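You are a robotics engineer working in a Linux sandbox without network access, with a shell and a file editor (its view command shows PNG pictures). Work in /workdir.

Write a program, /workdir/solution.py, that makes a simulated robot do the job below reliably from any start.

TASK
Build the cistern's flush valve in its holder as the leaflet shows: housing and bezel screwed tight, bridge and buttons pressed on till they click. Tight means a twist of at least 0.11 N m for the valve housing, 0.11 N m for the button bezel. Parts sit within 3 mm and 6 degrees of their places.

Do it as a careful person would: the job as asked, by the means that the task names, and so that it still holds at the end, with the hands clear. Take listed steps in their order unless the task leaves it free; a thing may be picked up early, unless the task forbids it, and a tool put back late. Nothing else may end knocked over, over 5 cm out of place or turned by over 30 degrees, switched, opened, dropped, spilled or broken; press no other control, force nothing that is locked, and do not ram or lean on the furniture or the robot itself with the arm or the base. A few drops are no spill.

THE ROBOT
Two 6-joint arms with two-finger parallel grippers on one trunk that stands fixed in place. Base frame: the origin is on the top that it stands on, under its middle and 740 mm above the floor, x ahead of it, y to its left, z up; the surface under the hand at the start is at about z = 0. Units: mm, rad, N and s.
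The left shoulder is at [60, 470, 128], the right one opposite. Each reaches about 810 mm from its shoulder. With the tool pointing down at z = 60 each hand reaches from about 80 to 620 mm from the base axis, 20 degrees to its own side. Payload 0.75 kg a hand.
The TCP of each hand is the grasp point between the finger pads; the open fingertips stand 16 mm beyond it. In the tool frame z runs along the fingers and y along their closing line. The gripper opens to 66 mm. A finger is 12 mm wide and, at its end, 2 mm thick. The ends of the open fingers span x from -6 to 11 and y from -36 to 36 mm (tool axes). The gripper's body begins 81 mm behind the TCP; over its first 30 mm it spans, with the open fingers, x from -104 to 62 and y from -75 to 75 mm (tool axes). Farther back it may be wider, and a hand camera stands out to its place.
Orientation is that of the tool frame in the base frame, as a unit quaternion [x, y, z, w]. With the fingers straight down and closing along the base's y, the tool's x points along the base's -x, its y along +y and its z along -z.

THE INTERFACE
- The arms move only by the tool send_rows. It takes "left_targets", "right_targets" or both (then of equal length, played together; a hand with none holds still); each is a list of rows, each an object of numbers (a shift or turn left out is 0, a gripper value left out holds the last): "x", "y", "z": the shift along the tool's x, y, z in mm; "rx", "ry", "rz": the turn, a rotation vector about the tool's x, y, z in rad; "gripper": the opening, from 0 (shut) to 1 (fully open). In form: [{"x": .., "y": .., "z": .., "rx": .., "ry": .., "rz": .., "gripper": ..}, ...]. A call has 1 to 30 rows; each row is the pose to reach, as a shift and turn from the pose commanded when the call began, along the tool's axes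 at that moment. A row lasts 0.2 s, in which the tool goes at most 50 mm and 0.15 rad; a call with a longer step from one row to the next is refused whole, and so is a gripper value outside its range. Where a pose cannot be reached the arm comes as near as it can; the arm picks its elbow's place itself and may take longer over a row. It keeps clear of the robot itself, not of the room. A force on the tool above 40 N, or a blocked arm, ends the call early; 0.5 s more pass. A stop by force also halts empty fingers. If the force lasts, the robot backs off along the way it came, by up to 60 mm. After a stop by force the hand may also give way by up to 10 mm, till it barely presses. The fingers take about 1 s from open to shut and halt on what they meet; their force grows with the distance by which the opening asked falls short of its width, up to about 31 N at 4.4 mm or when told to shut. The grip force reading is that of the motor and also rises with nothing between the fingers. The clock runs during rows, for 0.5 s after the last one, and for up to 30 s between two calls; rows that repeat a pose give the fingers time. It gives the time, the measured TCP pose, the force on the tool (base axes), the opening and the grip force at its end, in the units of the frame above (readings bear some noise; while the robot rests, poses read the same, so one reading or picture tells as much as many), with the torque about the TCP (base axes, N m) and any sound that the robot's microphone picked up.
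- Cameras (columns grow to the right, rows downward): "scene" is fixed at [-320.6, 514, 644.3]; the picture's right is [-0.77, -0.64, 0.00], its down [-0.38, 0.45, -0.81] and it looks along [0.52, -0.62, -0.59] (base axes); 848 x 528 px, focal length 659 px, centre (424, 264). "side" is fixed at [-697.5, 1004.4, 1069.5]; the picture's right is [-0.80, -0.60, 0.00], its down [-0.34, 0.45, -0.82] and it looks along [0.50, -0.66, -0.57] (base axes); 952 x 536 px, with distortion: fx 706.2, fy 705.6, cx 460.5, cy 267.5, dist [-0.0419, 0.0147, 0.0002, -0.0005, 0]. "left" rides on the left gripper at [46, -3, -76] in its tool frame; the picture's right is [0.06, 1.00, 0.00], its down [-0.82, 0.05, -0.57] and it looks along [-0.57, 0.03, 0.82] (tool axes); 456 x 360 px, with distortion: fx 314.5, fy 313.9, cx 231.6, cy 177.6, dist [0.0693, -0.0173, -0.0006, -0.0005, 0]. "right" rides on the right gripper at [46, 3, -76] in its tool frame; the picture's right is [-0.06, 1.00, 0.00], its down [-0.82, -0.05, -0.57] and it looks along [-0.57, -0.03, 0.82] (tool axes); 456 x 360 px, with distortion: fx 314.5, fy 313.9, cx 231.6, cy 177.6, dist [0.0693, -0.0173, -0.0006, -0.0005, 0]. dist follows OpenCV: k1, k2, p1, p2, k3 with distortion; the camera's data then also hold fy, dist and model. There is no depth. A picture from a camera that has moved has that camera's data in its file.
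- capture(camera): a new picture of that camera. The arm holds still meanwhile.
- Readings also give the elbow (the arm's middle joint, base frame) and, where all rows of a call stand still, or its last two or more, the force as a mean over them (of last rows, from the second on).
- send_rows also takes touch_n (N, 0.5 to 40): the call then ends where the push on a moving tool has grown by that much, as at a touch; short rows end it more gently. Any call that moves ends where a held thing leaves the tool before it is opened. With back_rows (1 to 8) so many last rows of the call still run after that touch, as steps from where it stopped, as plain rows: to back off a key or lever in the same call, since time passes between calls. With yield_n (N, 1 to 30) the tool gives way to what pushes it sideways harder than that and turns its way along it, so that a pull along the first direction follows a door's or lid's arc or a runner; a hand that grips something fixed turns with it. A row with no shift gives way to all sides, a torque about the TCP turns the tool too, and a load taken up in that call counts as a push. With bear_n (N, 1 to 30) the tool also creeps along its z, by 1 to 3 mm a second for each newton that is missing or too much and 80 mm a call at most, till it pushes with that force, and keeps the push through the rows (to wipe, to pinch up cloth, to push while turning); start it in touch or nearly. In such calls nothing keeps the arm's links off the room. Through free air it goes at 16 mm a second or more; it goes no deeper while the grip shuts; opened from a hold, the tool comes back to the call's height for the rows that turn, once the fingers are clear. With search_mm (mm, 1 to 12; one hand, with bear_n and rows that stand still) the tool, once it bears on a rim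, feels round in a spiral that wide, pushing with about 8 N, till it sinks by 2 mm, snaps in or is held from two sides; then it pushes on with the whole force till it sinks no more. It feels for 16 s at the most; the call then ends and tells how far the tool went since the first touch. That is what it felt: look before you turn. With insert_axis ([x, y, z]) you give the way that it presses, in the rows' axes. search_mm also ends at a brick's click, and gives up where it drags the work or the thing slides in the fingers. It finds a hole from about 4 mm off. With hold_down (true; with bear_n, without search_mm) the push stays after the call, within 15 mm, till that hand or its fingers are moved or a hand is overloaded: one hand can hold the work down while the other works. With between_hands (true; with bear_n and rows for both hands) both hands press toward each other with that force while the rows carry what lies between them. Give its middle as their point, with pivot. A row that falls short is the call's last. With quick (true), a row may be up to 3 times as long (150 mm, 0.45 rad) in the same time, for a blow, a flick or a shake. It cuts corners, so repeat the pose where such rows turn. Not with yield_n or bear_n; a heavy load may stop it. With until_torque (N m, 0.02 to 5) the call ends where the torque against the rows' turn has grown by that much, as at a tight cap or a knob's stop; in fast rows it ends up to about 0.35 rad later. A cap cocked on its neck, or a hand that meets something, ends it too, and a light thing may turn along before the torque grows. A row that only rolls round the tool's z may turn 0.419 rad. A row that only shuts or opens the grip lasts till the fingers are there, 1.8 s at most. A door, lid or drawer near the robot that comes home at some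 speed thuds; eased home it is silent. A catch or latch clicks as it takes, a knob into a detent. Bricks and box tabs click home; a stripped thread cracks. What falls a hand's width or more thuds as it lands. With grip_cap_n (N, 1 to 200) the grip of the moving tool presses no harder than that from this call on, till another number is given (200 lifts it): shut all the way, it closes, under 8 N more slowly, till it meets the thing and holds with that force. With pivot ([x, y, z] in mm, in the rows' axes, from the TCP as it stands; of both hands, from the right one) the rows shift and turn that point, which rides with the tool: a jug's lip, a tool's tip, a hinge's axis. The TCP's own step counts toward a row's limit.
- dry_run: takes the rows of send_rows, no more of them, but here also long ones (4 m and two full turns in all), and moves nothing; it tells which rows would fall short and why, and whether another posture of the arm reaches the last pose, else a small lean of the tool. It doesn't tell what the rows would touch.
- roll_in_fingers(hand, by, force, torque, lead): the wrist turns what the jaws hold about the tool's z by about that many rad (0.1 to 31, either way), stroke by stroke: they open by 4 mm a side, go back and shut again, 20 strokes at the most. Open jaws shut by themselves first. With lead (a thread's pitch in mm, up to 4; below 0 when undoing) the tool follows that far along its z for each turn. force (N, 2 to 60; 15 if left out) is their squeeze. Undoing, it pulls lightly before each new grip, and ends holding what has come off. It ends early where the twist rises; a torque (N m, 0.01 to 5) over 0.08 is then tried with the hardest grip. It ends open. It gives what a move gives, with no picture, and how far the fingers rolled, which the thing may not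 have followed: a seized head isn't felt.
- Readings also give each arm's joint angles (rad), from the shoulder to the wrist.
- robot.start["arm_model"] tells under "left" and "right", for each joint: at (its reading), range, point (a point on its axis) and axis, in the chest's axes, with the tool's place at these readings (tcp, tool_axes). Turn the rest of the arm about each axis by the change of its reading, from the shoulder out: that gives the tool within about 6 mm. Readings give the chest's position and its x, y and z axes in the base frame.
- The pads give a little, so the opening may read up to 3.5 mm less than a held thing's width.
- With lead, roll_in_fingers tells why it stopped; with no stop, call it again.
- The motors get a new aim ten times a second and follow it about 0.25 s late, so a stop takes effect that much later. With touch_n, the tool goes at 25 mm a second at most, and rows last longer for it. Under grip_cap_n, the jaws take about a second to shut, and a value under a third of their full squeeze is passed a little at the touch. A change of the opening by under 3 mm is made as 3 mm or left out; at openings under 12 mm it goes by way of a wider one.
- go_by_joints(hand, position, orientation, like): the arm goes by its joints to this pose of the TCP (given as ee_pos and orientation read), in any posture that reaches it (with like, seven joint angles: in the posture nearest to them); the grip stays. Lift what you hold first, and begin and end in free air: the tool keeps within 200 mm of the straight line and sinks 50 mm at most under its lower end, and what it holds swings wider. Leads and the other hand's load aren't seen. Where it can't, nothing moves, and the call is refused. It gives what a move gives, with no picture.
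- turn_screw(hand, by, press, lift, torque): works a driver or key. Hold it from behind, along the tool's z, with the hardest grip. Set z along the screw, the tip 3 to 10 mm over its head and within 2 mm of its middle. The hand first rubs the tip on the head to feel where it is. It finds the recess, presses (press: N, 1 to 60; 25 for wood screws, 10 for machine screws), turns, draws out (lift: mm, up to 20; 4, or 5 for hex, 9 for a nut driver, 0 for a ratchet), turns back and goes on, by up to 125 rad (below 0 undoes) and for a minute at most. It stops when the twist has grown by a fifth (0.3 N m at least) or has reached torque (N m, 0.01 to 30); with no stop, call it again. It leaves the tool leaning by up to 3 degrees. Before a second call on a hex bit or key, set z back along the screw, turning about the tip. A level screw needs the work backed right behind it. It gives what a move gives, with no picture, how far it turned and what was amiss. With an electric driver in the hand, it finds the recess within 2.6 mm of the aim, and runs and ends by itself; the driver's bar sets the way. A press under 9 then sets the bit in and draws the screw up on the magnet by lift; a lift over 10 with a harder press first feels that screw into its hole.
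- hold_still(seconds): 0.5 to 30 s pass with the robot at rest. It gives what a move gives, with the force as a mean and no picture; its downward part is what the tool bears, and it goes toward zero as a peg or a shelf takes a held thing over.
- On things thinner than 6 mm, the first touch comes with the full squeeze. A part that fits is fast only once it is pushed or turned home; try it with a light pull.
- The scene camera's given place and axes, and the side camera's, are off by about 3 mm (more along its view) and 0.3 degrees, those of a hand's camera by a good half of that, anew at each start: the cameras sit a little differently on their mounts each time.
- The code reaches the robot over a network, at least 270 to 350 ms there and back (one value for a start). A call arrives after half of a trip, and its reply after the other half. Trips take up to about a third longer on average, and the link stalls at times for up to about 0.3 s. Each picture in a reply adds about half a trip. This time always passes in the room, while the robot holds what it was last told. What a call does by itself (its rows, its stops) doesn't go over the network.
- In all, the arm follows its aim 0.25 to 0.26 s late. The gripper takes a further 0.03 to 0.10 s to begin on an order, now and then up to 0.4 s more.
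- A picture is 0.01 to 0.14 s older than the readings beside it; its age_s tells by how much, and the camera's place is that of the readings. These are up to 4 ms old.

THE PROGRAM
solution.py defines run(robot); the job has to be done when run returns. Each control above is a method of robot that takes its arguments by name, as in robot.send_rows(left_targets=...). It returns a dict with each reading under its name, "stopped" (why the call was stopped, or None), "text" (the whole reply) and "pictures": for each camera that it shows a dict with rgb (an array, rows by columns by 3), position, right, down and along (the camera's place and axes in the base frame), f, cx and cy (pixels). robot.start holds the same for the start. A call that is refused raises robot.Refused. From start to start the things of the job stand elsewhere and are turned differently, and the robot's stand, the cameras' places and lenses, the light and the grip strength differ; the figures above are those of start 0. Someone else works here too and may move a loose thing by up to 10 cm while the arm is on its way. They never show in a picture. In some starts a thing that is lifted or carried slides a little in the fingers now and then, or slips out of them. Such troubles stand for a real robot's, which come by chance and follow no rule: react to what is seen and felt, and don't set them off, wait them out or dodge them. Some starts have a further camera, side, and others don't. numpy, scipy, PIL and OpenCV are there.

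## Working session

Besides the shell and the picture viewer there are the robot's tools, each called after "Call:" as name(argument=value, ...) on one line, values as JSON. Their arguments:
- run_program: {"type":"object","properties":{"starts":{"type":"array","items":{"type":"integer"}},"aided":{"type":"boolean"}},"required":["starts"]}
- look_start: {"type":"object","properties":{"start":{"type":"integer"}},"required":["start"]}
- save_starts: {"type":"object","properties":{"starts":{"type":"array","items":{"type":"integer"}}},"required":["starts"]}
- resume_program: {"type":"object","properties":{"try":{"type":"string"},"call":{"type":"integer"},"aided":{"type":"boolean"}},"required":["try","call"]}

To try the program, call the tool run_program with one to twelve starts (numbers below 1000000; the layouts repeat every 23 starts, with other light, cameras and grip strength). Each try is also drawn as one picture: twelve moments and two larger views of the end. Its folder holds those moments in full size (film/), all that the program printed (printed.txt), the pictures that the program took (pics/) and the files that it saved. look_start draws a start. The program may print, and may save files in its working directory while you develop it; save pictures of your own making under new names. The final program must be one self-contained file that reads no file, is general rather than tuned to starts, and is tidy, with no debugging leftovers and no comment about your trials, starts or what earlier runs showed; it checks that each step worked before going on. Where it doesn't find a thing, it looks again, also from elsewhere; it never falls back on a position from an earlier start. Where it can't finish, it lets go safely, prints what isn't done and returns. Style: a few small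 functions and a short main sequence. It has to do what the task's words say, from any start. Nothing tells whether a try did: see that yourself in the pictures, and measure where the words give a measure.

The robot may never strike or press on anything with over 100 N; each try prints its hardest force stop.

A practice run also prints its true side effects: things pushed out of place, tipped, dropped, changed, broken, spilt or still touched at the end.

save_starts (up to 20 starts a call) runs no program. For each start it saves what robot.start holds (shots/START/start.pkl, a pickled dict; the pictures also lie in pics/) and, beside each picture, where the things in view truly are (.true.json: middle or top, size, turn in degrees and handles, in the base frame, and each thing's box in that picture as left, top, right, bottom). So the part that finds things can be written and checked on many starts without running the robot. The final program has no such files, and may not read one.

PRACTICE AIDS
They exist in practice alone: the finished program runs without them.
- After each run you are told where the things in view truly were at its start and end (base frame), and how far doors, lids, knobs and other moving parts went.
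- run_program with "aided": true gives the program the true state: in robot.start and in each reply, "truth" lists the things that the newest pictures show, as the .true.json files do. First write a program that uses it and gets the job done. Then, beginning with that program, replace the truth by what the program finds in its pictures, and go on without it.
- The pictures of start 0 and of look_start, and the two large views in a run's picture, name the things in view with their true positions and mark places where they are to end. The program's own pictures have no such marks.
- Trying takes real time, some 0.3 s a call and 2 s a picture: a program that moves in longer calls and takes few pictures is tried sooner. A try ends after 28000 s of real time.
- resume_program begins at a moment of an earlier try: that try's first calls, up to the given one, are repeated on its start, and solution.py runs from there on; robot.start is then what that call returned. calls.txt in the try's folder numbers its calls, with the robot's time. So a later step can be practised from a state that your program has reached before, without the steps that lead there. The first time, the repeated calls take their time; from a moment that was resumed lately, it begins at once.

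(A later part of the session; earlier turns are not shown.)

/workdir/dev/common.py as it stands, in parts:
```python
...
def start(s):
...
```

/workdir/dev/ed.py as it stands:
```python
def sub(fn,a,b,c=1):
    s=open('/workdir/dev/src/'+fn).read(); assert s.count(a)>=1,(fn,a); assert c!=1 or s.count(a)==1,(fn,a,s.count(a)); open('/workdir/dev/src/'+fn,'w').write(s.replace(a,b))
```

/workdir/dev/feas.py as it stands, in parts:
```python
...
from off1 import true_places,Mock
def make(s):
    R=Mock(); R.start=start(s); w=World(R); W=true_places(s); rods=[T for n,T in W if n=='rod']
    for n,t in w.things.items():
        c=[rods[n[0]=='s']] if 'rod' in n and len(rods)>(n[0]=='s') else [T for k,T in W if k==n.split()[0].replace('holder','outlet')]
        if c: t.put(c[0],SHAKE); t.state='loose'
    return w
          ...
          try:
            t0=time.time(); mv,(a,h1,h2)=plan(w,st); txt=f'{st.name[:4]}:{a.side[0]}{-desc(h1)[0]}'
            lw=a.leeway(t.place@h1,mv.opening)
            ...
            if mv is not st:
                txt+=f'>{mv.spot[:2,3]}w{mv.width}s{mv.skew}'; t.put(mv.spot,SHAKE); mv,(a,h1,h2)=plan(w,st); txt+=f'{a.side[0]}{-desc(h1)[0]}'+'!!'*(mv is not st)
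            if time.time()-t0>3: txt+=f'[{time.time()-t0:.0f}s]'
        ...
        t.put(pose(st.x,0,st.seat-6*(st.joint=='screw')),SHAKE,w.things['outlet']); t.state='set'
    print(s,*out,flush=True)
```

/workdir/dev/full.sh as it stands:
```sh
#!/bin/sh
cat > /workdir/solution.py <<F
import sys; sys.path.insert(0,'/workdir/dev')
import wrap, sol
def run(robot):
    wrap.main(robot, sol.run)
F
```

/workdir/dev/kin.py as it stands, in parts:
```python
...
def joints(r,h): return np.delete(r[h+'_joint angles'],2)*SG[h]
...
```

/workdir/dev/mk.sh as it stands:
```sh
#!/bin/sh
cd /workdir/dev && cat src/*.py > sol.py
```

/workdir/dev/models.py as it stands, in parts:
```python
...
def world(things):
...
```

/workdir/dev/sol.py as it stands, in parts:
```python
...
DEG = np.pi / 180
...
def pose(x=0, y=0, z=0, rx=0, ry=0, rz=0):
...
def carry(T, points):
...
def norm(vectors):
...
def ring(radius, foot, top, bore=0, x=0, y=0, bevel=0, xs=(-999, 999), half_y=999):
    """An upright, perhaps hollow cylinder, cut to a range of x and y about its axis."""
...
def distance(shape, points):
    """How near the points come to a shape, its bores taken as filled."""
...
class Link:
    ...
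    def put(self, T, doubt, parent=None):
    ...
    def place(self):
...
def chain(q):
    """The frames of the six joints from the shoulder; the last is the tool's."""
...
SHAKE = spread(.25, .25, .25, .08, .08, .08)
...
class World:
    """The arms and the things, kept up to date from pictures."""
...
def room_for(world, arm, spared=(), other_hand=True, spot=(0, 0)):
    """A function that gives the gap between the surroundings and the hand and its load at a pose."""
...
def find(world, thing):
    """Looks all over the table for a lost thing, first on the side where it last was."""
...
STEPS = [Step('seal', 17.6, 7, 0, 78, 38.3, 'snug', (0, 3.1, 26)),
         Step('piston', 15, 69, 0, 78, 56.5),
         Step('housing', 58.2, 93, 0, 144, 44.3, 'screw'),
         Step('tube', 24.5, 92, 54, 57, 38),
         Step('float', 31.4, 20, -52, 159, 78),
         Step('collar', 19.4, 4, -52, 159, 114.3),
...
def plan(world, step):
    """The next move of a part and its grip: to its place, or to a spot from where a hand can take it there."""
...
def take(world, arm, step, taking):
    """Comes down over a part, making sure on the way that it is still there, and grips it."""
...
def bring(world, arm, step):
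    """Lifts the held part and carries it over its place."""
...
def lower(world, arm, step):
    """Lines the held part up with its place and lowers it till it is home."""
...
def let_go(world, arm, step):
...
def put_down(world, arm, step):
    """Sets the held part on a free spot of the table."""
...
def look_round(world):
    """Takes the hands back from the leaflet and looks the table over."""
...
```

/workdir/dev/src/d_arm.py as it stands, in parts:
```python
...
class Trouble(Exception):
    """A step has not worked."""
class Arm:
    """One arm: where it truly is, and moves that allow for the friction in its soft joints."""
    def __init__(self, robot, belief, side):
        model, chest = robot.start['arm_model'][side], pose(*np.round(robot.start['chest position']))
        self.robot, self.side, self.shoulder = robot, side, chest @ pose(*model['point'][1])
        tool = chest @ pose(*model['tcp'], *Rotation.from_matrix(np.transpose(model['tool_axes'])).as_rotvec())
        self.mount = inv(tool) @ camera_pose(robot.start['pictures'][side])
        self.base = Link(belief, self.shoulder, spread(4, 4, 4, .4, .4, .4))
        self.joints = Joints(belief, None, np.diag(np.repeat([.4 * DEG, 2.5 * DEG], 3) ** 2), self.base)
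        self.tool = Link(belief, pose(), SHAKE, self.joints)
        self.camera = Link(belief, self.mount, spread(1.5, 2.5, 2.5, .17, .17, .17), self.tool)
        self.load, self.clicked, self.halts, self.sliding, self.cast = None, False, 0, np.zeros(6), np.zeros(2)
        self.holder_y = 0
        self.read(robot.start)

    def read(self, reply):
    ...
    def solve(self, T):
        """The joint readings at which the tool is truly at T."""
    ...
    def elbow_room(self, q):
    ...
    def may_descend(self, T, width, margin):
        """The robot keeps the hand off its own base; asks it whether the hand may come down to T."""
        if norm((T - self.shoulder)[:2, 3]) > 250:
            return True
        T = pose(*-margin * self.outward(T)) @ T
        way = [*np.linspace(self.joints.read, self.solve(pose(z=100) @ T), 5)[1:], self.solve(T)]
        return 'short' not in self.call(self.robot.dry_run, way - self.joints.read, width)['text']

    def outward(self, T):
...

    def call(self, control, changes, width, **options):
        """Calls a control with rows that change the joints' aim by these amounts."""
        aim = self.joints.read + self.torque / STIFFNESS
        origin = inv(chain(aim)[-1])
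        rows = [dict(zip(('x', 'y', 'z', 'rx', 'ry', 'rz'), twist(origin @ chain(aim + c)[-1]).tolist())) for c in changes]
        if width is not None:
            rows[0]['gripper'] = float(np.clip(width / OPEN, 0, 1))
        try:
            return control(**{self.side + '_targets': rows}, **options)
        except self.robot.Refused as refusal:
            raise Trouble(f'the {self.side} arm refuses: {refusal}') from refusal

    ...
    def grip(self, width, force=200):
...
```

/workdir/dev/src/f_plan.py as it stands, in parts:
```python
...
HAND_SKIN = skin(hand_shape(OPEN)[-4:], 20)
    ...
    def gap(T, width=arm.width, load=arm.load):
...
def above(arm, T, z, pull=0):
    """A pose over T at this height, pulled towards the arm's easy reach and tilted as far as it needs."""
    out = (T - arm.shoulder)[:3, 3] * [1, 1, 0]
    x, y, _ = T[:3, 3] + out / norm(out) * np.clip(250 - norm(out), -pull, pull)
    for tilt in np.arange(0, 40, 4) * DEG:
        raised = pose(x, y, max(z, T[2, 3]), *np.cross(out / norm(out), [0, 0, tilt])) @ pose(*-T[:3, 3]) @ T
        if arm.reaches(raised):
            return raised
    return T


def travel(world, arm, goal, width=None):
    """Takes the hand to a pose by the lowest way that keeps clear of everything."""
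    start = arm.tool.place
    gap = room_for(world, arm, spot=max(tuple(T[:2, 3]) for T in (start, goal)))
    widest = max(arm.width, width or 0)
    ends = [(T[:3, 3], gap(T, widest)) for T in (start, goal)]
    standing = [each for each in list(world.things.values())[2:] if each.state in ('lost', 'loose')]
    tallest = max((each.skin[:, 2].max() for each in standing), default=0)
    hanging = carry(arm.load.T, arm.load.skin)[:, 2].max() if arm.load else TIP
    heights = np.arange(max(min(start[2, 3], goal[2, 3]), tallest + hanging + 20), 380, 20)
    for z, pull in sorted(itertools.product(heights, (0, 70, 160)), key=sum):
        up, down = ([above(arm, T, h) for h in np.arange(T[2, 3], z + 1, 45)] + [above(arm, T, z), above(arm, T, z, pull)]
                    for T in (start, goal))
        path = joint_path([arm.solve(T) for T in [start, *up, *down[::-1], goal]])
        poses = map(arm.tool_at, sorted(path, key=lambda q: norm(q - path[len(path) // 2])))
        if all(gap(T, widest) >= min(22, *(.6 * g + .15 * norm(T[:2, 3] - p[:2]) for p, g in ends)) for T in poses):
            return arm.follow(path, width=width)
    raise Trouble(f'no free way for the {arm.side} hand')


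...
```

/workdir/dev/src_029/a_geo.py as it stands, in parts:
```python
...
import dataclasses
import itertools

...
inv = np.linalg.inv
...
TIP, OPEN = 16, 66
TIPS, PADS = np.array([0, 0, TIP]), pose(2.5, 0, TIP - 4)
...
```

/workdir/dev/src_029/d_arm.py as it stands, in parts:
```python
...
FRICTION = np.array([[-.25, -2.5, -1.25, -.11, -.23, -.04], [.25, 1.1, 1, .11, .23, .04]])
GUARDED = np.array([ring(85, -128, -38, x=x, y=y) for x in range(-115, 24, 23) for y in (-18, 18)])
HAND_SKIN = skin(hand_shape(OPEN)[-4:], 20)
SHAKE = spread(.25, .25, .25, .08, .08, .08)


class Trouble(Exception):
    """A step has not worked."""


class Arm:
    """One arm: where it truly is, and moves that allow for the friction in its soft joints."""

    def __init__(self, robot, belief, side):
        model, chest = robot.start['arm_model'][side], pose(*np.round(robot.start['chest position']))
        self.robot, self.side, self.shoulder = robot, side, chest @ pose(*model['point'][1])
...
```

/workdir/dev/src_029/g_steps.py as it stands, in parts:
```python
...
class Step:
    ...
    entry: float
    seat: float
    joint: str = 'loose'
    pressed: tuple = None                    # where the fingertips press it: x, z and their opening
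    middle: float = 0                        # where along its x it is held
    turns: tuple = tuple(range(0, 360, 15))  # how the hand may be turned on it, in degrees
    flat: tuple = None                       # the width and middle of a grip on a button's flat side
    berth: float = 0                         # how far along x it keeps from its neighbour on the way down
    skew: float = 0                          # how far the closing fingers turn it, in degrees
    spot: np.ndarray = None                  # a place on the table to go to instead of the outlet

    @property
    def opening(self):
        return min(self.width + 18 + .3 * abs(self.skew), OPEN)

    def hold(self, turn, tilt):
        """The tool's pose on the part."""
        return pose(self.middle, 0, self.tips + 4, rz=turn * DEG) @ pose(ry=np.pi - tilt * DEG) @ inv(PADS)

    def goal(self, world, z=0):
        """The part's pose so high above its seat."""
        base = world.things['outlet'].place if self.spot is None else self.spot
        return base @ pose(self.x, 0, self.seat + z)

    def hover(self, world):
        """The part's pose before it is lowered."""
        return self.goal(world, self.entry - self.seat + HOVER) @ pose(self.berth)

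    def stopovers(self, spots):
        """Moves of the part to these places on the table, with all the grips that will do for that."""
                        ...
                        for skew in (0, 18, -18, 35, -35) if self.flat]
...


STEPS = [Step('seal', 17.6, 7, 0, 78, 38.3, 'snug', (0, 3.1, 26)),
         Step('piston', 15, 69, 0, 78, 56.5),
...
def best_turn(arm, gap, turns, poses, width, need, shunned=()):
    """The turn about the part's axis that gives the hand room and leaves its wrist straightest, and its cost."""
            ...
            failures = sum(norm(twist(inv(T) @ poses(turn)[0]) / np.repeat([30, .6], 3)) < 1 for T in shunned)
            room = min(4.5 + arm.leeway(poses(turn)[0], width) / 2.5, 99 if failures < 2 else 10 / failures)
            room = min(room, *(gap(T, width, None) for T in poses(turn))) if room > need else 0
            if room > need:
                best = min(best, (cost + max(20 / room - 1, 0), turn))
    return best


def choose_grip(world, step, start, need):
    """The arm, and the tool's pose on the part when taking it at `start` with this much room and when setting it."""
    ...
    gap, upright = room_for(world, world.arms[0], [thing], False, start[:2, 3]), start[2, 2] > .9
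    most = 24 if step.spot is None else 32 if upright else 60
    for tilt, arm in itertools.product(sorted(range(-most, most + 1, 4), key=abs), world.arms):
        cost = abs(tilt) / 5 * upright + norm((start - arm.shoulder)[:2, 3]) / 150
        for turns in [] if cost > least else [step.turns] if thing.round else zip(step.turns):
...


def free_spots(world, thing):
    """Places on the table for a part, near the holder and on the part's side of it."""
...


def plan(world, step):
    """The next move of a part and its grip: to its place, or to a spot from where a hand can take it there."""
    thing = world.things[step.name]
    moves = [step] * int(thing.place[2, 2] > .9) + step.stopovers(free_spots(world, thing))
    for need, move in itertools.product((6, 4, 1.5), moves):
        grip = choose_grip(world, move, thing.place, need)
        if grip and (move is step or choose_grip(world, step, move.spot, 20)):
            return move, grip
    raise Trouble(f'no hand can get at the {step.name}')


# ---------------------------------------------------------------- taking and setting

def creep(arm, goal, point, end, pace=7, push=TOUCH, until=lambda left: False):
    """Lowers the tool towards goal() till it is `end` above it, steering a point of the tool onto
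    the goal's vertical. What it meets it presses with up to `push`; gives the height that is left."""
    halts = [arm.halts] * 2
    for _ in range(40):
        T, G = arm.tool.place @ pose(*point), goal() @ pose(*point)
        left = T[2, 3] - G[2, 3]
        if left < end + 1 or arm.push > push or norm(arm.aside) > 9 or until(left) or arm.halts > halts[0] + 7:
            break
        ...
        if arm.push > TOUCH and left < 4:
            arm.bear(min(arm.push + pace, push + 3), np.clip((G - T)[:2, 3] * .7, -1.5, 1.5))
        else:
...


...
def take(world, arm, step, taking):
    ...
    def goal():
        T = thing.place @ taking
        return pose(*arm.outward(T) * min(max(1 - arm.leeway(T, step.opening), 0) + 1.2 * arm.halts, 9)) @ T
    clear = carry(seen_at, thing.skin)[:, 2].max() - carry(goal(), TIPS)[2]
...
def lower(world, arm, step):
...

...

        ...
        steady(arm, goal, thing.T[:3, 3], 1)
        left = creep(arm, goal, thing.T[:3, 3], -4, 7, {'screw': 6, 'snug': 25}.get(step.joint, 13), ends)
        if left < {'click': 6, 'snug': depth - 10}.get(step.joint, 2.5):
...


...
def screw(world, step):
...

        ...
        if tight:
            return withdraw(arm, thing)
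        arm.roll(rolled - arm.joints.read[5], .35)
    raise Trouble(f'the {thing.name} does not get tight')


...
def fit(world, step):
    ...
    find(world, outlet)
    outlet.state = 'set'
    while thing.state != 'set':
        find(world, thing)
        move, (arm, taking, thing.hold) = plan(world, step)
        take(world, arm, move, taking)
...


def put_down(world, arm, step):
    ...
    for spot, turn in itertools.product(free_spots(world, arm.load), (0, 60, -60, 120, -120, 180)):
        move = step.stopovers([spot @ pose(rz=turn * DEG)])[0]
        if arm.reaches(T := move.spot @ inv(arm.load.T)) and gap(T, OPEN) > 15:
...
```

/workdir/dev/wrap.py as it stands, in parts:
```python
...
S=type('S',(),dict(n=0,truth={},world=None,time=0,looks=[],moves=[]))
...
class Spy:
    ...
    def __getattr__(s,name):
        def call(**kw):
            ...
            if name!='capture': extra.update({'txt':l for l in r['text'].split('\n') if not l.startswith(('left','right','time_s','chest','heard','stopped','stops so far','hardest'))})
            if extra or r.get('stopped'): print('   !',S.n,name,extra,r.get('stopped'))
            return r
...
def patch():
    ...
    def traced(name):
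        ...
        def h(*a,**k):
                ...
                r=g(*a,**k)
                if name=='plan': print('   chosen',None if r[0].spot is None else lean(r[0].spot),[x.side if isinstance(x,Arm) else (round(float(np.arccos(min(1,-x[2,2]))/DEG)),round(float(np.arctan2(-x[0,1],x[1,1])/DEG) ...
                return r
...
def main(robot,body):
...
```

```bash
cd /workdir/dev && python - <<'E'
from ed import sub
sub('d_arm.py','''        if norm((T - self.shoulder)[:2, 3]) > 250:
            return True
        T = pose(*-margin * self.outward(T)) @ T
        way = [*np.linspace(self.joints.read, self.solve(pose(z=100) @ T), 5)[1:], self.solve(T)]
        return 'short' not in self.call(self.robot.dry_run, way - self.joints.read, width)['text']
''','''        T, question = pose(*-margin * self.outward(T)) @ T, (T.tobytes(), width, margin)
        if norm((T - self.shoulder)[:2, 3]) < 250 and question not in self.answers:
            if abs(self.width - width) > 3:
                self.grip(width)
            way = [*np.linspace(self.joints.read, self.solve(pose(z=100) @ T), 5)[1:], self.solve(T)]
            self.answers[question] = 'short' not in self.call(self.robot.dry_run, way - self.joints.read)['text']
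        return self.answers.get(question, True)
''')
sub('d_arm.py',"def call(self, control, changes, width, **options)","def call(self, control, changes, width=None, **options)")
sub('d_arm.py',"        self.holder_y = 0\n","        self.holder_y, self.answers = 0, {}\n")
sub('g_steps.py','''            room = min(4.5 + arm.leeway(poses(turn)[0], width) / 2.5, 99 if failures < 2 else 10 / failures)
            room = min(room, *(gap(T, width, None) for T in poses(turn))) if room > need else 0
            if room > need:
                best = min(best, (cost + max(20 / room - 1, 0), turn))
''','''            room = min(20 if failures < 2 else 10 / failures, *(gap(T, width, None) for T in poses(turn)))
            if room >= need and (cost := cost + 20 / room - 1) < best[0] and arm.may_descend(poses(turn)[0], width, need):
                best = cost, turn
''')
sub('g_steps.py',"min(max(1 - arm.leeway(T, step.opening), 0) + 1.2 * arm.halts, 9)","min(1.2 * arm.halts, 9)")
sub('g_steps.py',"most = 24 if step.spot is None else 32 if upright else 60","most = 12 if step.joint == 'click' else 16 if step.spot is None else 32 if upright else 60")
sub('g_steps.py',"    outlet.state = 'set'\n","    outlet.state = 'set'\n    for arm in world.arms:\n        arm.holder_y = outlet.place[1, 3]\n")
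sub('f_plan.py',"for tilt in np.arange(0, 40, 4) * DEG:","for tilt in sorted(np.arange(-36, 40, 4) * DEG, key=abs):")
sub('f_plan.py','''        if all(gap(T, widest) >= min(22, *(.6 * g + .15 * norm(T[:2, 3] - p[:2]) for p, g in ends)) for T in poses):
''','''        if min(map(arm.elbow_room, path)) > min(arm.elbow_room(arm.joints.read), 0) - 4 and all(
                gap(T, widest) >= min(22, *(.6 * g + .15 * norm(T[:2, 3] - p[:2]) for p, g in ends)) for T in poses):
''')
s=open('feas.py').read()
s=s.replace("def make(s):","""GUARDED = np.array([ring(85, -128, -38, x=x, y=y) for x in range(-115, 24, 23) for y in (-18, 18)])
ASKED=set()
def leeway(self, T, width):
    T = chain(self.solve(T))[-1]
    gaps = [distance(np.array([ring(70, -128, 30)]), carry(T, HAND_SKIN))]
    for back in (0, 30, 60, 90):
        fingers = [[2, side * (width / 2 + 1 + back / 20), 3 - back] for side in (-1, 1)]
        gaps.append(distance(GUARDED, carry(T, fingers)) - 11 - back / 4)
    return min(gaps)
def may(self,T,width,margin):
    if norm((T - self.shoulder)[:2, 3]) < 250: ASKED.add((T.tobytes(),width,margin))
    return leeway(self,T,width)>margin-3
Arm.leeway=leeway; Arm.may_descend=may
def make(s):""").replace("    return w\n","    for a in w.arms: a.holder_y=w.things['outlet'].place[1,3]\n    return w\n").replace("    print(s,*out,flush=True)","    print(s,*out,len(ASKED),flush=True); ASKED.clear()")
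open('feas.py','w').write(s)
E
sh mk.sh; export OMP_NUM_THREADS=1; (python feas.py 0 1 2 3 4 5 6 7 8 9 10 11 > f1.txt & python feas.py 12 13 14 15 16 17 18 19 20 21 22 > f2.txt; wait); cat f1.txt f2.txt | sed -E 's/ [a-z]{4}:[lr][04]\b([^>(])/\1/g; s/ [a-z]{4}:[lr][04]\b([^>(])/\1/g; s/ [a-z]{4}:[lr][04]\b([^>(])/\1/g; s/ [a-z]{4}:[lr][04]\b([^>(])/\1/g'
```

```text
0 seal:l-4 floa:l8 smal:r-28(lw3)>[  70. -160.]w40.8s0r0 17
1 41
2 coll:l0(lw15) smal:r-16(lw4)>[ 150. -160.]w17.3s-35r0[11s] 52
3 30
4 smal:r12(lw6)>[ 190. -160.]w40.8s0r0 36
5 coll:l-12(lw5) 26
6 coll:r0(lw10) 21
7 smal:r-4(lw6)>[ 150. -160.]w17.3s0r0[4s] larg:r0(lw15) 40
8 firs:r12 beze:r12 smal:r12 larg:r8 32
9 smal:r-4(lw6)>[ 190. -160.]w40.8s0r0 40
10 floa:r8 brid:r12 beze:l0>[150.  80.]w55s0r0 smal:l16>[150.  80.]w40.8s0r0 larg:l8>[150.  80.]w41.6s0r0 41
11 smal:r-4(lw15)>[ 190. -160.]w40.8s0r0 18
12 firs:r12 beze:r12 smal:r-4(lw11)>[ 150. -120.]w40.8s0r12 larg:r8 38
13 floa:l8 smal:r-24(lw7)>[ 190. -200.]w40.8s0r0 larg:r8 8
14 hous:l12 22
15 SMALL BUTTON[  14. -363.] 89
16 smal:r0(lw7) 24
17 smal:r-12(lw4)>[ 190. -160.]w40.8s0r0 39
18 smal:r0(lw4) 24
19 coll:l-12(lw8) beze:r0(lw13) smal:r-28(lw4)>[ 150. -160.]w17.3s0r0[4s] 35
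20 hous:l12 smal:r0(lw6) 37
21 coll:l-4(lw9) firs:r12 beze:r12 smal:r-24(lw5)>[ 150. -120.]w17.3s-18r12[9s] larg:r8 102
22 coll:l0(lw8) smal:r0(lw4) 48
```

```bash
cd /workdir/dev && python - <<'E'
from ed import sub
sub('g_steps.py',"arm.may_descend(poses(turn)[0], width, need)","arm.may_descend(poses(turn)[0], width, 2 * need - 6)")
E
sh mk.sh; sed -i "s/if extra or r.get('stopped'): print/if name=='dry_run': S.dry=getattr(S,'dry',0)+1\n            elif extra or r.get('stopped'): print/" wrap.py
cat > /workdir/solution.py <<'E'
import sys; sys.path.insert(0,'/workdir/dev')
import wrap, sol
from sol import *
def body(robot):
    w=World(robot); sol.look_round(w); o=w.things['outlet']; o.state='set'
    for a in w.arms: a.holder_y=o.place[1,3]
    step=STEPS[10]; thing=w.things[step.name]; sol.find(w,thing)
    move,(arm,taking,thing.hold)=sol.plan(w,step); print('MOVE',move.width,move.skew,'dry',wrap.S.dry)
    sol.take(w,arm,move,taking)
    if move.spot is None: sol.put_down(w,arm,step)
    else: sol.bring(w,arm,move); sol.lower(w,arm,move); sol.let_go(w,arm,move)
def run(robot):
    wrap.main(robot, body)
E
```

```text
(no output)
```

Call:
run_program(starts=[2,4,15,19,21,23], aided=true)

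```text
start 2: the program ran to its end; ended at 161 s after 121 calls; force stops 0; side effects: none; picture: runs/031_start2/film.png
truly, at the start (base frame, mm): rubber seal middle [117.0, 111.0, 9.0], turned -64.0 degrees; valve piston middle [18.0, 129.0, 44.0], turned -98.0 degrees; overflow tube middle [170.0, -242.0, 63.0], turned -90.0 degrees; float middle [144.0, 185.0, 18.0], turned -92.0 degrees; stop collar middle [178.0, 363.0, 7.0], turned -96.0 degrees; push rod middle [170.0, -152.0, 30.0], turned -90.0 degrees; push rod middle [170.0, -192.0, 30.0], turned -90.0 degrees; valve housing middle [99.0, 257.0, 55.0], turned -81.0 degrees; valve bridge middle [56.0, -170.0, 17.0], turned -89.0 degrees; button bezel middle [228.0, -311.0, 22.0], turned -52.0 degrees; large flush button middle [29.0, -281.0, 11.0], turned -76.0 degrees; small flush button middle [45.0, -348.0, 11.0], turned -128.0 degrees; leaflet middle [356.0, 2.0, 133.0], turned -93.0 degrees; valve outlet middle [130.0, -6.0, 81.0], turned -90.0 degrees
truly, at the end (base frame, mm): rubber seal middle [117.0, 111.0, 9.0], turned -64.0 degrees; valve piston middle [18.0, 129.0, 44.0], turned -98.0 degrees; overflow tube middle [170.0, -242.0, 63.0], turned -90.0 degrees; float middle [144.0, 185.0, 18.0], turned -92.0 degrees; stop collar middle [178.0, 363.0, 7.0], turned -96.0 degrees; push rod middle [170.0, -152.0, 30.0], turned -90.0 degrees; push rod middle [170.0, -192.0, 30.0], turned -90.0 degrees; valve housing middle [99.0, 257.0, 55.0], turned -81.0 degrees; valve bridge middle [56.0, -170.0, 17.0], turned -89.0 degrees; button bezel middle [228.0, -311.0, 22.0], turned -52.0 degrees; large flush button middle [29.0, -281.0, 11.0], turned -76.0 degrees;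 small flush button middle [45.0, -348.0, 11.0], turned -128.0 degrees; valve outlet middle [130.0, -6.0, 81.0], turned -90.0 degrees; leaflet middle [356.0, 2.0, 133.0], turned -93.0 degrees

start 4: the program ran to its end; ended at 134 s after 103 calls; force stops 0; side effects: none; picture: runs/031_start4/film.png
truly, at the start (base frame, mm): rubber seal middle [217.0, 82.0, 9.0], turned -86.0 degrees; valve piston middle [80.0, 130.0, 44.0], turned -71.0 degrees; overflow tube middle [170.0, -242.0, 63.0], turned -90.0 degrees; float middle [209.0, 143.0, 18.0], turned -89.0 degrees; stop collar middle [228.0, 271.0, 7.0], turned -85.0 degrees; push rod middle [170.0, -152.0, 30.0], turned -90.0 degrees; push rod middle [170.0, -192.0, 30.0], turned -90.0 degrees; valve housing middle [11.0, 305.0, 55.0], turned -123.0 degrees; valve bridge middle [27.0, -138.0, 17.0], turned -83.0 degrees; button bezel middle [207.0, -362.0, 22.0], turned -60.0 degrees; large flush button middle [41.0, -254.0, 11.0], turned -57.0 degrees; small flush button middle [-12.0, -329.0, 11.0], turned -112.0 degrees; leaflet middle [381.0, -64.0, 133.0], turned -97.0 degrees; valve outlet middle [130.0, -6.0, 81.0], turned -90.0 degrees
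truly, at the end (base frame, mm): rubber seal middle [217.0, 82.0, 9.0], turned -86.0 degrees; valve piston middle [80.0, 130.0, 44.0], turned -71.0 degrees; overflow tube middle [170.0, -242.0, 63.0], turned -90.0 degrees; float middle [209.0, 143.0, 18.0], turned -89.0 degrees; stop collar middle [228.0, 271.0, 7.0], turned -85.0 degrees; push rod middle [170.0, -152.0, 30.0], turned -90.0 degrees; push rod middle [170.0, -192.0, 30.0], turned -90.0 degrees; valve housing middle [11.0, 305.0, 55.0], turned -123.0 degrees; valve bridge middle [27.0, -138.0, 17.0], turned -83.0 degrees; button bezel middle [207.0, -362.0, 22.0], turned -60.0 degrees; large flush button middle [41.0, -254.0, 11.0], turned -57.0 degrees; small flush button middle [243.0, -114.0, 11.0], turned -150.0 degrees; leaflet middle [381.0, -64.0, 133.0], turned -97.0 degrees; valve outlet middle [130.0, -6.0, 81.0], turned -90.0 degrees

start 15: the program ran to its end; ended at 172 s after 116 calls; force stops 0; side effects: none; picture: runs/031_start15/film.png
truly, at the start (base frame, mm): rubber seal middle [73.0, 148.0, 9.0], turned -102.0 degrees; valve piston middle [-29.0, 114.0, 44.0], turned -79.0 degrees; overflow tube middle [170.0, -242.0, 63.0], turned -90.0 degrees; float middle [233.0, 233.0, 18.0], turned -58.0 degrees; stop collar middle [119.0, 227.0, 7.0], turned -71.0 degrees; push rod middle [170.0, -152.0, 30.0], turned -90.0 degrees; push rod middle [170.0, -192.0, 30.0], turned -90.0 degrees; valve housing middle [-15.0, 222.0, 55.0], turned -93.0 degrees; valve bridge middle [-16.0, -137.0, 17.0], turned -82.0 degrees; button bezel middle [249.0, -301.0, 22.0], turned -90.0 degrees; large flush button middle [58.0, -284.0, 11.0], turned -64.0 degrees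; small flush button middle [17.0, -351.0, 11.0], turned -106.0 degrees; leaflet middle [435.0, -104.0, 133.0], turned -82.0 degrees; valve outlet middle [130.0, -6.0, 81.0], turned -90.0 degrees
truly, at the end (base frame, mm): rubber seal middle [73.0, 148.0, 9.0], turned -102.0 degrees; valve piston middle [-29.0, 114.0, 44.0], turned -79.0 degrees; overflow tube middle [170.0, -242.0, 63.0], turned -90.0 degrees; float middle [233.0, 233.0, 18.0], turned -58.0 degrees; stop collar middle [119.0, 227.0, 7.0], turned -71.0 degrees; push rod middle [170.0, -152.0, 30.0], turned -90.0 degrees; push rod middle [170.0, -192.0, 30.0], turned -90.0 degrees; valve housing middle [-15.0, 222.0, 55.0], turned -93.0 degrees; valve bridge middle [-16.0, -137.0, 17.0], turned -82.0 degrees; button bezel middle [249.0, -301.0, 22.0], turned -90.0 degrees; large flush button middle [58.0, -284.0, 11.0], turned -64.0 degrees; small flush button middle [69.0, -149.0, 11.0], turned -82.0 degrees; valve outlet middle [130.0, -6.0, 81.0], turned -90.0 degrees; leaflet middle [435.0, -104.0, 133.0], turned -82.0 degrees

start 19: the program ran to its end; ended at 134 s after 77 calls; force stops 0; side effects: none; picture: runs/031_start19/film.png
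truly, at the start (base frame, mm): rubber seal middle [128.0, 124.0, 9.0], turned -77.0 degrees; valve piston middle [-25.0, 141.0, 44.0], turned -66.0 degrees; overflow tube middle [170.0, -242.0, 63.0], turned -90.0 degrees; float middle [165.0, 186.0, 18.0], turned -95.0 degrees; stop collar middle [81.0, 349.0, 7.0], turned -103.0 degrees; push rod middle [170.0, -152.0, 30.0], turned -90.0 degrees; push rod middle [170.0, -192.0, 30.0], turned -90.0 degrees; valve housing middle [57.0, 254.0, 55.0], turned -102.0 degrees; valve bridge middle [-5.0, -132.0, 17.0], turned -66.0 degrees; button bezel middle [151.0, -353.0, 22.0], turned -57.0 degrees; large flush button middle [57.0, -271.0, 11.0], turned -99.0 degrees; small flush button middle [4.0, -337.0, 11.0], turned -124.0 degrees; leaflet middle [388.0, 99.0, 133.0], turned -104.0 degrees; valve outlet middle [130.0, -5.0, 81.0], turned -90.0 degrees
truly, at the end (base frame, mm): rubber seal middle [128.0, 124.0, 9.0], turned -77.0 degrees; valve piston middle [-25.0, 141.0, 44.0], turned -66.0 degrees; overflow tube middle [170.0, -242.0, 63.0], turned -90.0 degrees; float middle [165.0, 186.0, 18.0], turned -95.0 degrees; stop collar middle [81.0, 349.0, 7.0], turned -103.0 degrees; push rod middle [170.0, -152.0, 30.0], turned -90.0 degrees; push rod middle [170.0, -192.0, 30.0], turned -90.0 degrees; valve housing middle [57.0, 254.0, 55.0], turned -102.0 degrees; valve bridge middle [-5.0, -132.0, 17.0], turned -66.0 degrees; button bezel middle [151.0, -353.0, 22.0], turned -57.0 degrees; large flush button middle [57.0, -271.0, 11.0], turned -99.0 degrees; small flush button middle [240.0, -112.0, 11.0], turned -149.0 degrees; valve outlet middle [130.0, -5.0, 81.0], turned -90.0 degrees; leaflet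 middle [388.0, 99.0, 133.0], turned -104.0 degrees

start 21: the program ran to its end; ended at 190 s after 114 calls; force stops 0; side effects: none; picture: runs/031_start21/film.png
truly, at the start (base frame, mm): rubber seal middle [88.0, 199.0, 9.0], turned -113.0 degrees; valve piston middle [-26.0, 121.0, 44.0], turned -102.0 degrees; overflow tube middle [170.0, -192.0, 63.0], turned -90.0 degrees; float middle [156.0, 187.0, 18.0], turned -87.0 degrees; stop collar middle [26.0, 333.0, 7.0], turned -112.0 degrees; push rod middle [170.0, -102.0, 30.0], turned -90.0 degrees; push rod middle [170.0, -142.0, 30.0], turned -90.0 degrees; valve housing middle [88.0, 317.0, 55.0], turned -97.0 degrees; valve bridge middle [69.0, -133.0, 17.0], turned -94.0 degrees; button bezel middle [139.0, -295.0, 22.0], turned -97.0 degrees; large flush button middle [-35.0, -176.0, 11.0], turned -51.0 degrees; small flush button middle [-30.0, -339.0, 11.0], turned -117.0 degrees; leaflet middle [374.0, -22.0, 133.0], turned -80.0 degrees; valve outlet middle [130.0, 44.0, 81.0], turned -90.0 degrees
truly, at the end (base frame, mm): rubber seal middle [88.0, 199.0, 9.0], turned -113.0 degrees; valve piston middle [-26.0, 121.0, 44.0], turned -102.0 degrees; overflow tube middle [170.0, -192.0, 63.0], turned -90.0 degrees; float middle [156.0, 187.0, 18.0], turned -87.0 degrees; stop collar middle [26.0, 333.0, 7.0], turned -112.0 degrees; push rod middle [170.0, -102.0, 30.0], turned -90.0 degrees; push rod middle [170.0, -142.0, 30.0], turned -90.0 degrees; valve housing middle [88.0, 317.0, 55.0], turned -97.0 degrees; valve bridge middle [69.0, -133.0, 17.0], turned -94.0 degrees; button bezel middle [139.0, -295.0, 22.0], turned -97.0 degrees; large flush button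 middle [-35.0, -176.0, 11.0], turned -51.0 degrees; small flush button middle [20.0, -230.0, 11.0], turned -89.0 degrees; valve outlet middle [130.0, 44.0, 81.0], turned -90.0 degrees; leaflet middle [374.0, -22.0, 133.0], turned -80.0 degrees

start 23: the program ran to its end; ended at 196 s after 207 calls; force stops 0; side effects: none; picture: runs/031_start23/film.png
truly, at the start (base frame, mm): rubber seal middle [89.0, 183.0, 9.0], turned -86.0 degrees; valve piston middle [-16.0, 140.0, 44.0], turned -103.0 degrees; overflow tube middle [170.0, -242.0, 63.0], turned -90.0 degrees; float middle [198.0, 109.0, 18.0], turned -89.0 degrees; stop collar middle [167.0, 282.0, 7.0], turned -62.0 degrees; push rod middle [170.0, -152.0, 30.0], turned -90.0 degrees; push rod middle [170.0, -192.0, 30.0], turned -90.0 degrees; valve housing middle [76.0, 263.0, 55.0], turned -92.0 degrees; valve bridge middle [71.0, -193.0, 17.0], turned -82.0 degrees; button bezel middle [244.0, -350.0, 22.0], turned -86.0 degrees; large flush button middle [-43.0, -236.0, 11.0], turned -56.0 degrees; small flush button middle [162.0, -386.0, 11.0], turned -129.0 degrees; leaflet middle [452.0, 127.0, 133.0], turned -74.0 degrees; valve outlet middle [130.0, -6.0, 81.0], turned -90.0 degrees
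truly, at the end (base frame, mm): rubber seal middle [89.0, 183.0, 9.0], turned -86.0 degrees; valve piston middle [-16.0, 140.0, 44.0], turned -103.0 degrees; overflow tube middle [170.0, -242.0, 63.0], turned -90.0 degrees; float middle [198.0, 109.0, 18.0], turned -89.0 degrees; stop collar middle [167.0, 282.0, 7.0], turned -62.0 degrees; push rod middle [170.0, -152.0, 30.0], turned -90.0 degrees; push rod middle [170.0, -192.0, 30.0], turned -90.0 degrees; valve housing middle [76.0, 263.0, 55.0], turned -92.0 degrees; valve bridge middle [71.0, -193.0, 17.0], turned -82.0 degrees; button bezel middle [244.0, -350.0, 22.0], turned -86.0 degrees; large flush button middle [-43.0, -236.0, 11.0], turned -56.0 degrees; small flush button middle [162.0, -386.0, 11.0], turned -129.0 degrees; leaflet middle [452.0, 127.0, 133.0], turned -74.0 degrees; valve outlet middle [130.0, -6.0, 81.0], turned -90.0 degrees
```

```bash
cd /workdir; for r in runs/031*; do echo $r halts $(grep -c "robot's body" $r/log.txt) $(grep -E 'chosen|MOVE|Trouble|Error|real time' $r/log.txt) $(grep -B1 '> bring' $r/log.txt | head -1) $(grep -B2 '> grasp' $r/log.txt | head -1); done
```

```text
runs/031_start15 halts 1 chosen [ 70. -160. 0. 0. 0. -89.8] ['right', (20, -125), (20, -90)] MOVE 17.3 -35 dry 47 real time 197 cpu 50 mv 103 r 3 tip[-12.4 1.2 14.0] F [-1 1 3] M-0.06 w 17.0 {'grip_cap_n': 200} mv 101 r 3 tip[-12.4 1.1 14.4] F [-1 -0 -0] M-0.03 w 45.9
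runs/031_start19 halts 0 chosen [ 230. -120. 0. 0. -0. -150.] ['right', (32, 90), (32, 90)] MOVE 17.3 0 dry 15 real time 152 cpu 31 mv 63 r 3 tip[-12.3 2.7 13.9] F [-1 -0 -1] M-0.03 w 16.3 {'grip_cap_n': 200} mv 61 r 3 tip[-12.4 2.4 14.0] F [-1 -0 -1] M-0.07 w 35.0
runs/031_start2 halts 0 move,(arm,taking,thing.hold)=sol.plan(w,step); print('MOVE',move.width,move.skew,'dry',wrap.S.dry) raise Trouble(f'no hand can get at the {step.name}') sol.Trouble: no hand can get at the small button real time 197 cpu 64
runs/031_start21 halts 0 chosen [ 30. -240. 0. 0. 0. -89.5] ['right', (4, -90), (4, -90)] MOVE 17.3 0 dry 48 real time 225 cpu 75 mv 100 r 3 tip[-11.4 -0.0 12.7] F [0 -1 2] M-0.02 w 16.1 {'grip_cap_n': 200} mv 98 r 3 tip[-11.7 0.4 13.0] F [1 -1 -1] M0.02 w 35.0
runs/031_start23 halts 0 move,(arm,taking,thing.hold)=sol.plan(w,step); print('MOVE',move.width,move.skew,'dry',wrap.S.dry) raise Trouble(f'no hand can get at the {step.name}') sol.Trouble: no hand can get at the small button real time 217 cpu 66
runs/031_start4 halts 0 chosen [ 230. -120. 0. 0. -0. -149.8] ['right', (32, 90), (32, 90)] MOVE 17.3 0 dry 38 real time 137 cpu 22 mv 87 r 3 tip[-11.6 1.6 13.8] F [-1 0 -0] M-0.03 w 16.2 {'grip_cap_n': 200} mv 85 r 3 tip[-11.7 1.8 13.9] F [-2 0 -0] M-0.04 w 34.9
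```

```bash
cat > /workdir/solution.py <<'E'
import sys; sys.path.insert(0,'/workdir/dev')
import wrap, sol
from sol import *
def body(robot):
    w=World(robot); sol.look_round(w); o=w.things['outlet']; o.state='set'
    for a in w.arms: a.holder_y=o.place[1,3]
    cg=sol.choose_grip; last=[]
    def choose(w,st,start,need):
        if need<20: last[:]=[need]
        return cg(w,st,start,need)
    sol.choose_grip=choose
    for st in STEPS:
        t=w.things[st.name]
        try:
            move,(arm,taking,hold)=sol.plan(w,st)
            if last[0]<6 or move is not st: print('MOVE',st.name,move.width,move.skew,'need',last,'tilt',round(np.arccos(-taking[2,2])/DEG))
        except Trouble as e: print('MOVE',e)
        t.put(pose(st.x,0,st.seat-6*(st.joint=='screw')),SHAKE,o); t.state='set'
def run(robot):
    wrap.main(robot, body)
E
```

```text
(no output)
```

Call:
run_program(starts=[2,23], aided=true)

```text
start 2: the program ran to its end; ended at 182 s after 160 calls; force stops 0; side effects: none; picture: runs/032_start2/film.png
truly, at the start (base frame, mm): rubber seal middle [117.0, 111.0, 9.0], turned -64.0 degrees; valve piston middle [18.0, 129.0, 44.0], turned -98.0 degrees; overflow tube middle [170.0, -242.0, 63.0], turned -90.0 degrees; float middle [144.0, 185.0, 18.0], turned -92.0 degrees; stop collar middle [178.0, 363.0, 7.0], turned -96.0 degrees; push rod middle [170.0, -152.0, 30.0], turned -90.0 degrees; push rod middle [170.0, -192.0, 30.0], turned -90.0 degrees; valve housing middle [99.0, 257.0, 55.0], turned -81.0 degrees; valve bridge middle [56.0, -170.0, 17.0], turned -89.0 degrees; button bezel middle [228.0, -311.0, 22.0], turned -52.0 degrees; large flush button middle [29.0, -281.0, 11.0], turned -76.0 degrees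; small flush button middle [45.0, -348.0, 11.0], turned -128.0 degrees; leaflet middle [356.0, 2.0, 133.0], turned -93.0 degrees; valve outlet middle [130.0, -6.0, 81.0], turned -90.0 degrees
truly, at the end (base frame, mm): rubber seal middle [117.0, 111.0, 9.0], turned -64.0 degrees; valve piston middle [18.0, 129.0, 44.0], turned -98.0 degrees; overflow tube middle [170.0, -242.0, 63.0], turned -90.0 degrees; float middle [144.0, 185.0, 18.0], turned -92.0 degrees; stop collar middle [178.0, 363.0, 7.0], turned -96.0 degrees; push rod middle [170.0, -152.0, 30.0], turned -90.0 degrees; push rod middle [170.0, -192.0, 30.0], turned -90.0 degrees; valve housing middle [99.0, 257.0, 55.0], turned -81.0 degrees; valve bridge middle [56.0, -170.0, 17.0], turned -89.0 degrees; button bezel middle [228.0, -311.0, 22.0], turned -52.0 degrees; large flush button middle [29.0, -281.0, 11.0], turned -76.0 degrees; small flush button middle [45.0, -348.0, 11.0], turned -128.0 degrees; valve outlet middle [130.0, -6.0, 81.0], turned -90.0 degrees; leaflet middle [356.0, 2.0, 133.0], turned -93.0 degrees

start 23: the program ran to its end; ended at 157 s after 136 calls; force stops 0; side effects: none; picture: runs/032_start23/film.png
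truly, at the start (base frame, mm): rubber seal middle [89.0, 183.0, 9.0], turned -86.0 degrees; valve piston middle [-16.0, 140.0, 44.0], turned -103.0 degrees; overflow tube middle [170.0, -242.0, 63.0], turned -90.0 degrees; float middle [198.0, 109.0, 18.0], turned -89.0 degrees; stop collar middle [167.0, 282.0, 7.0], turned -62.0 degrees; push rod middle [170.0, -152.0, 30.0], turned -90.0 degrees; push rod middle [170.0, -192.0, 30.0], turned -90.0 degrees; valve housing middle [76.0, 263.0, 55.0], turned -92.0 degrees; valve bridge middle [71.0, -193.0, 17.0], turned -82.0 degrees; button bezel middle [244.0, -350.0, 22.0], turned -86.0 degrees; large flush button middle [-43.0, -236.0, 11.0], turned -56.0 degrees; small flush button middle [162.0, -386.0, 11.0], turned -129.0 degrees; leaflet middle [452.0, 127.0, 133.0], turned -74.0 degrees; valve outlet middle [130.0, -6.0, 81.0], turned -90.0 degrees
truly, at the end (base frame, mm): rubber seal middle [89.0, 183.0, 9.0], turned -86.0 degrees; valve piston middle [-16.0, 140.0, 44.0], turned -103.0 degrees; overflow tube middle [170.0, -242.0, 63.0], turned -90.0 degrees; float middle [198.0, 109.0, 18.0], turned -89.0 degrees; stop collar middle [167.0, 282.0, 7.0], turned -62.0 degrees; push rod middle [170.0, -152.0, 30.0], turned -90.0 degrees; push rod middle [170.0, -192.0, 30.0], turned -90.0 degrees; valve housing middle [76.0, 263.0, 55.0], turned -92.0 degrees; valve bridge middle [71.0, -193.0, 17.0], turned -82.0 degrees; button bezel middle [244.0, -350.0, 22.0], turned -86.0 degrees; large flush button middle [-43.0, -236.0, 11.0], turned -56.0 degrees; small flush button middle [162.0, -386.0, 11.0], turned -129.0 degrees; leaflet middle [452.0, 127.0, 133.0], turned -74.0 degrees; valve outlet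 middle [130.0, -6.0, 81.0], turned -90.0 degrees
```

```bash
cd /workdir; for r in runs/032*; do echo $r $(grep -E 'MOVE|Error|real time' $r/log.txt); done
```

```text
runs/032_start2 MOVE small button 17.3 -35 need [1.5] tilt 16 real time 168 cpu 65
runs/032_start23 MOVE small button 40.8 0 need [1.5] tilt 12 real time 143 cpu 53
```

```bash
cd /workdir/dev && python - <<'E'
from ed import sub
s=open('src/g_steps.py').read()
a=s.index("    skew: float = 0 "); b=s.index("    def goal(self, world, z=0):")
s=s[:a]+'''    skew: float = 0                          # how far the closing fingers turn it, in degrees
    shift: float = 0                         # where along its y it is held
    spot: np.ndarray = None                  # a place on the table to go to instead of the outlet

    @property
    def opening(self):
        return min(self.width + (18 if self.spot is None else 14) + .35 * abs(self.skew), OPEN)

    def hold(self, turn, tilt, skew=0):
        """The tool's pose on the part."""
        grip = pose(self.middle * (1 - abs(skew) / 70), self.shift, self.tips + 4, rz=turn * DEG)
        return pose(rz=skew * DEG) @ grip @ pose(ry=np.pi - tilt * DEG) @ inv(PADS)

'''+s[b:]
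a=s.index("    def stopovers(self, spots):"); b=s.index("STEPS = [")
s=s[:a]+'''    def stopover(self, spot, **grip):
        """A move of the part to a place on the table."""
        return dataclasses.replace(self, x=0, entry=0, seat=0, joint='loose', spot=spot, **grip)

    def grips(self):
        """The grips that will do for a stopover."""
        yield {}
        if self.flat:
            yield dict(middle=2 * self.middle)
            for shift, skew in itertools.product((0, 8, -8), (0, 18, -18, 35, -35)):
                yield dict(width=self.flat[0], middle=self.flat[1], turns=(90, 270), skew=skew, shift=shift)


'''+s[b:]
a=s.index("def choose_grip("); b=s.index("def free_spots(")
s=s[:a]+'''def choose_grip(world, moves, start, need):
    """The best way to take a part at `start` with this much room, for the first of these moves that it suits:
    its cost, the move, the arm, and the tool's pose on the part when taking and when setting it."""
    step, best = moves[0], None
    thing, upright, least = world.things[step.name], start[2, 2] > .9, np.inf
    gap = room_for(world, world.arms[0], [thing], False, start[:2, 3])
    most = 12 if step.joint == 'click' else 16 if step.spot is None else 32 if upright else 60
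    for tilt, arm in itertools.product(sorted(range(-most, most + 1, 4), key=abs), world.arms):
        reaching = abs(tilt) / 5 * upright + norm((start - arm.shoulder)[:2, 3]) / 150
        for turns in [] if reaching > least else [step.turns] if thing.round else zip(step.turns):
            taking, first = best_turn(arm, gap, turns, lambda a: [pose(z=z) @ start @ step.hold(a, tilt, step.skew) for z in (0, 45)],
                                      step.opening, need, thing.shunned)
            for move in moves if reaching + taking < least else []:
                setting, second = best_turn(arm, gap, turns, lambda a: [T @ step.hold(a, tilt) for T in (move.goal(world), move.hover(world))],
                                            step.width + 8, 1.5 if step.spot is None else 20)
                if reaching + taking + setting < least:
                    least = reaching + taking + setting
                    best = least, move, arm, step.hold(first, tilt, step.skew), step.hold(second, tilt)
                    break
    return best


'''+s[b:]
a=s.index("def plan("); b=s.index("# ---------------------------------------------------------------- taking and setting")
s=s[:a]+'''def plan(world, step):
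    """The next move of a part and its grip: to its place, or to a spot from where a hand can take it there."""
    thing = world.things[step.name]

    @functools.cache
    def spots():
        onward = [(choose_grip(world, [step], spot, 20), spot) for spot in free_spots(world, thing)]
        return [spot for _, spot in sorted((each for each in onward if each[0]), key=lambda each: each[0][0])]

    def choices():
        yield [step]
        for grip in step.grips():
            yield [step.stopover(spot, **grip) for spot in spots()]
    for need in (6, 4, 1.5):
        for moves in choices():
            if grip := moves and choose_grip(world, moves, thing.place, need):
                return grip[1:]
    raise Trouble(f'no hand can get at the {step.name}')


'''+s[b:]
s=s.replace("move, (arm, taking, thing.hold) = plan(world, step)","move, arm, taking, thing.hold = plan(world, step)")
s=s.replace("move = step.stopovers([spot @ pose(rz=turn * DEG)])[0]","move = step.stopover(spot @ pose(rz=turn * DEG))")
s=s.replace("thing, upright, least = world.things[step.name], start[2, 2] > .9, np.inf","thing, least = world.things[step.name], np.inf").replace("else 32 if upright else 60","else 32").replace("abs(tilt) / 5 * upright","abs(tilt) / 5")
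open('src/g_steps.py','w').write(s)
s=open('feas.py').read().replace("mv,(a,h1,h2)=","mv,a,h1,h2=").replace("s{mv.skew}'","s{mv.skew}m{mv.middle},{mv.shift}'").replace("leeway(self,T,width)>margin-3","leeway(self,T,width)>margin+4"); open('feas.py','w').write(s)
s=open('wrap.py').read().replace("for x in r[1]])","for x in r[1:]],*([r[0].width,r[0].middle,r[0].skew,r[0].shift] if r[0].spot is not None else []))"); open('wrap.py','w').write(s)
E
sh mk.sh; sed -i 's/^import itertools/import functools\nimport itertools/' src/a_geo.py; sh mk.sh
cat > fe.sh <<'E'
export OMP_NUM_THREADS=1; (python feas.py 0 1 2 3 4 5 6 7 8 9 10 11 > f1.txt & python feas.py 12 13 14 15 16 17 18 19 20 21 22 > f2.txt; wait); cat f1.txt f2.txt | sed -E 's/ [a-z]{4}:[lr][04]\b([^>(])/\1/g; s/ [a-z]{4}:[lr][04]\b([^>(])/\1/g; s/ [a-z]{4}:[lr][04]\b([^>(])/\1/g; s/ [a-z]{4}:[lr][04]\b([^>(])/\1/g'
E
sh fe.sh
```

```text
0 seal:l-4 floa:l8 smal:r-16(lw6)>[  70. -160.]w40.8s0m-10,0r0[6s] 65
1 52
2 coll:l0(lw15) smal:r-32(lw6)>[  70. -160.]w17.3s-35m-12,-8r0[6s] 129
3 30
4 smal:r-16(lw12)>[  70. -160.]w40.8s0m-5,0r0[4s] 40
5 coll:l-24(lw10)>[150. 200.]w19.4s0m0,0l0[17s] 45
6 30
7 smal:r16(lw11)>[ 150. -200.]w17.3s0m-12,0r0[4s] larg:r0(lw15) 67
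8 firs:r12 beze:r12 smal:r12 larg:r8 32
9 smal:r-8(lw10)>[ 150. -200.]w40.8s0m-5,0r0[3s] 37
10 floa:r8 brid:r12 beze:l0>[110.  80.]w55s0m0,0r0[4s] smal:l0>[230.  80.]w40.8s0m-5,0r0[4s] larg:l0>[110.  80.]w41.6s0m6,0r0[4s] 45
11 smal:r-4(lw14)>[ 150. -200.]w40.8s0m-5,0r0[3s] 14
12 firs:r12 beze:r12 smal:r-4(lw11)>[ 190. -160.]w40.8s0m-5,0r12[6s] larg:r8 34
13 floa:l8 smal:r-16(lw11)>[ 190. -240.]w40.8s0m-10,0r0[3s] larg:r8 63
14 hous:l12 22
15 SMALL BUTTON[  14. -363.] 235
16 smal:r-4(lw12)>[ 150. -200.]w40.8s0m-5,0r0[5s] 30
17 smal:r-24(lw10)>[  70. -160.]w40.8s0m-5,0r0[4s] 41
18 smal:r-8(lw13)>[ 150. -200.]w40.8s0m-5,0r0[4s] 35
19 coll:l-16(lw11) beze:r0(lw13) smal:r-28(lw11)>[  70. -160.]w17.3s0m-12,-8r0[4s] 188
20 hous:l12 smal:r-4(lw11) 54
21 coll:l-8(lw15) firs:r12 beze:r12 smal:r-32(lw10)>[ 150. -160.]w17.3s-35m-12,-8r12[5s] larg:r8 330
22 coll:l-4(lw14) smal:r-8(lw12)>[ 150. -200.]w40.8s0m-5,0r0[4s] 85
```

```bash
cd /workdir/dev && python - <<'E'
from ed import sub
sub('g_steps.py',"{'screw': 6, 'snug': 25}.get(step.joint, 13)","{'screw': 6, 'click': 9, 'loose': 13, 'snug': 25}[step.joint]")
sub('g_steps.py',"np.clip((G - T)[:2, 3] * .7, -1.5, 1.5)","np.clip((G - T)[:2, 3], -2.5, 2.5)")
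E
sh mk.sh; sh full.sh; cp -r src src_033
```

```text
(no output)
```

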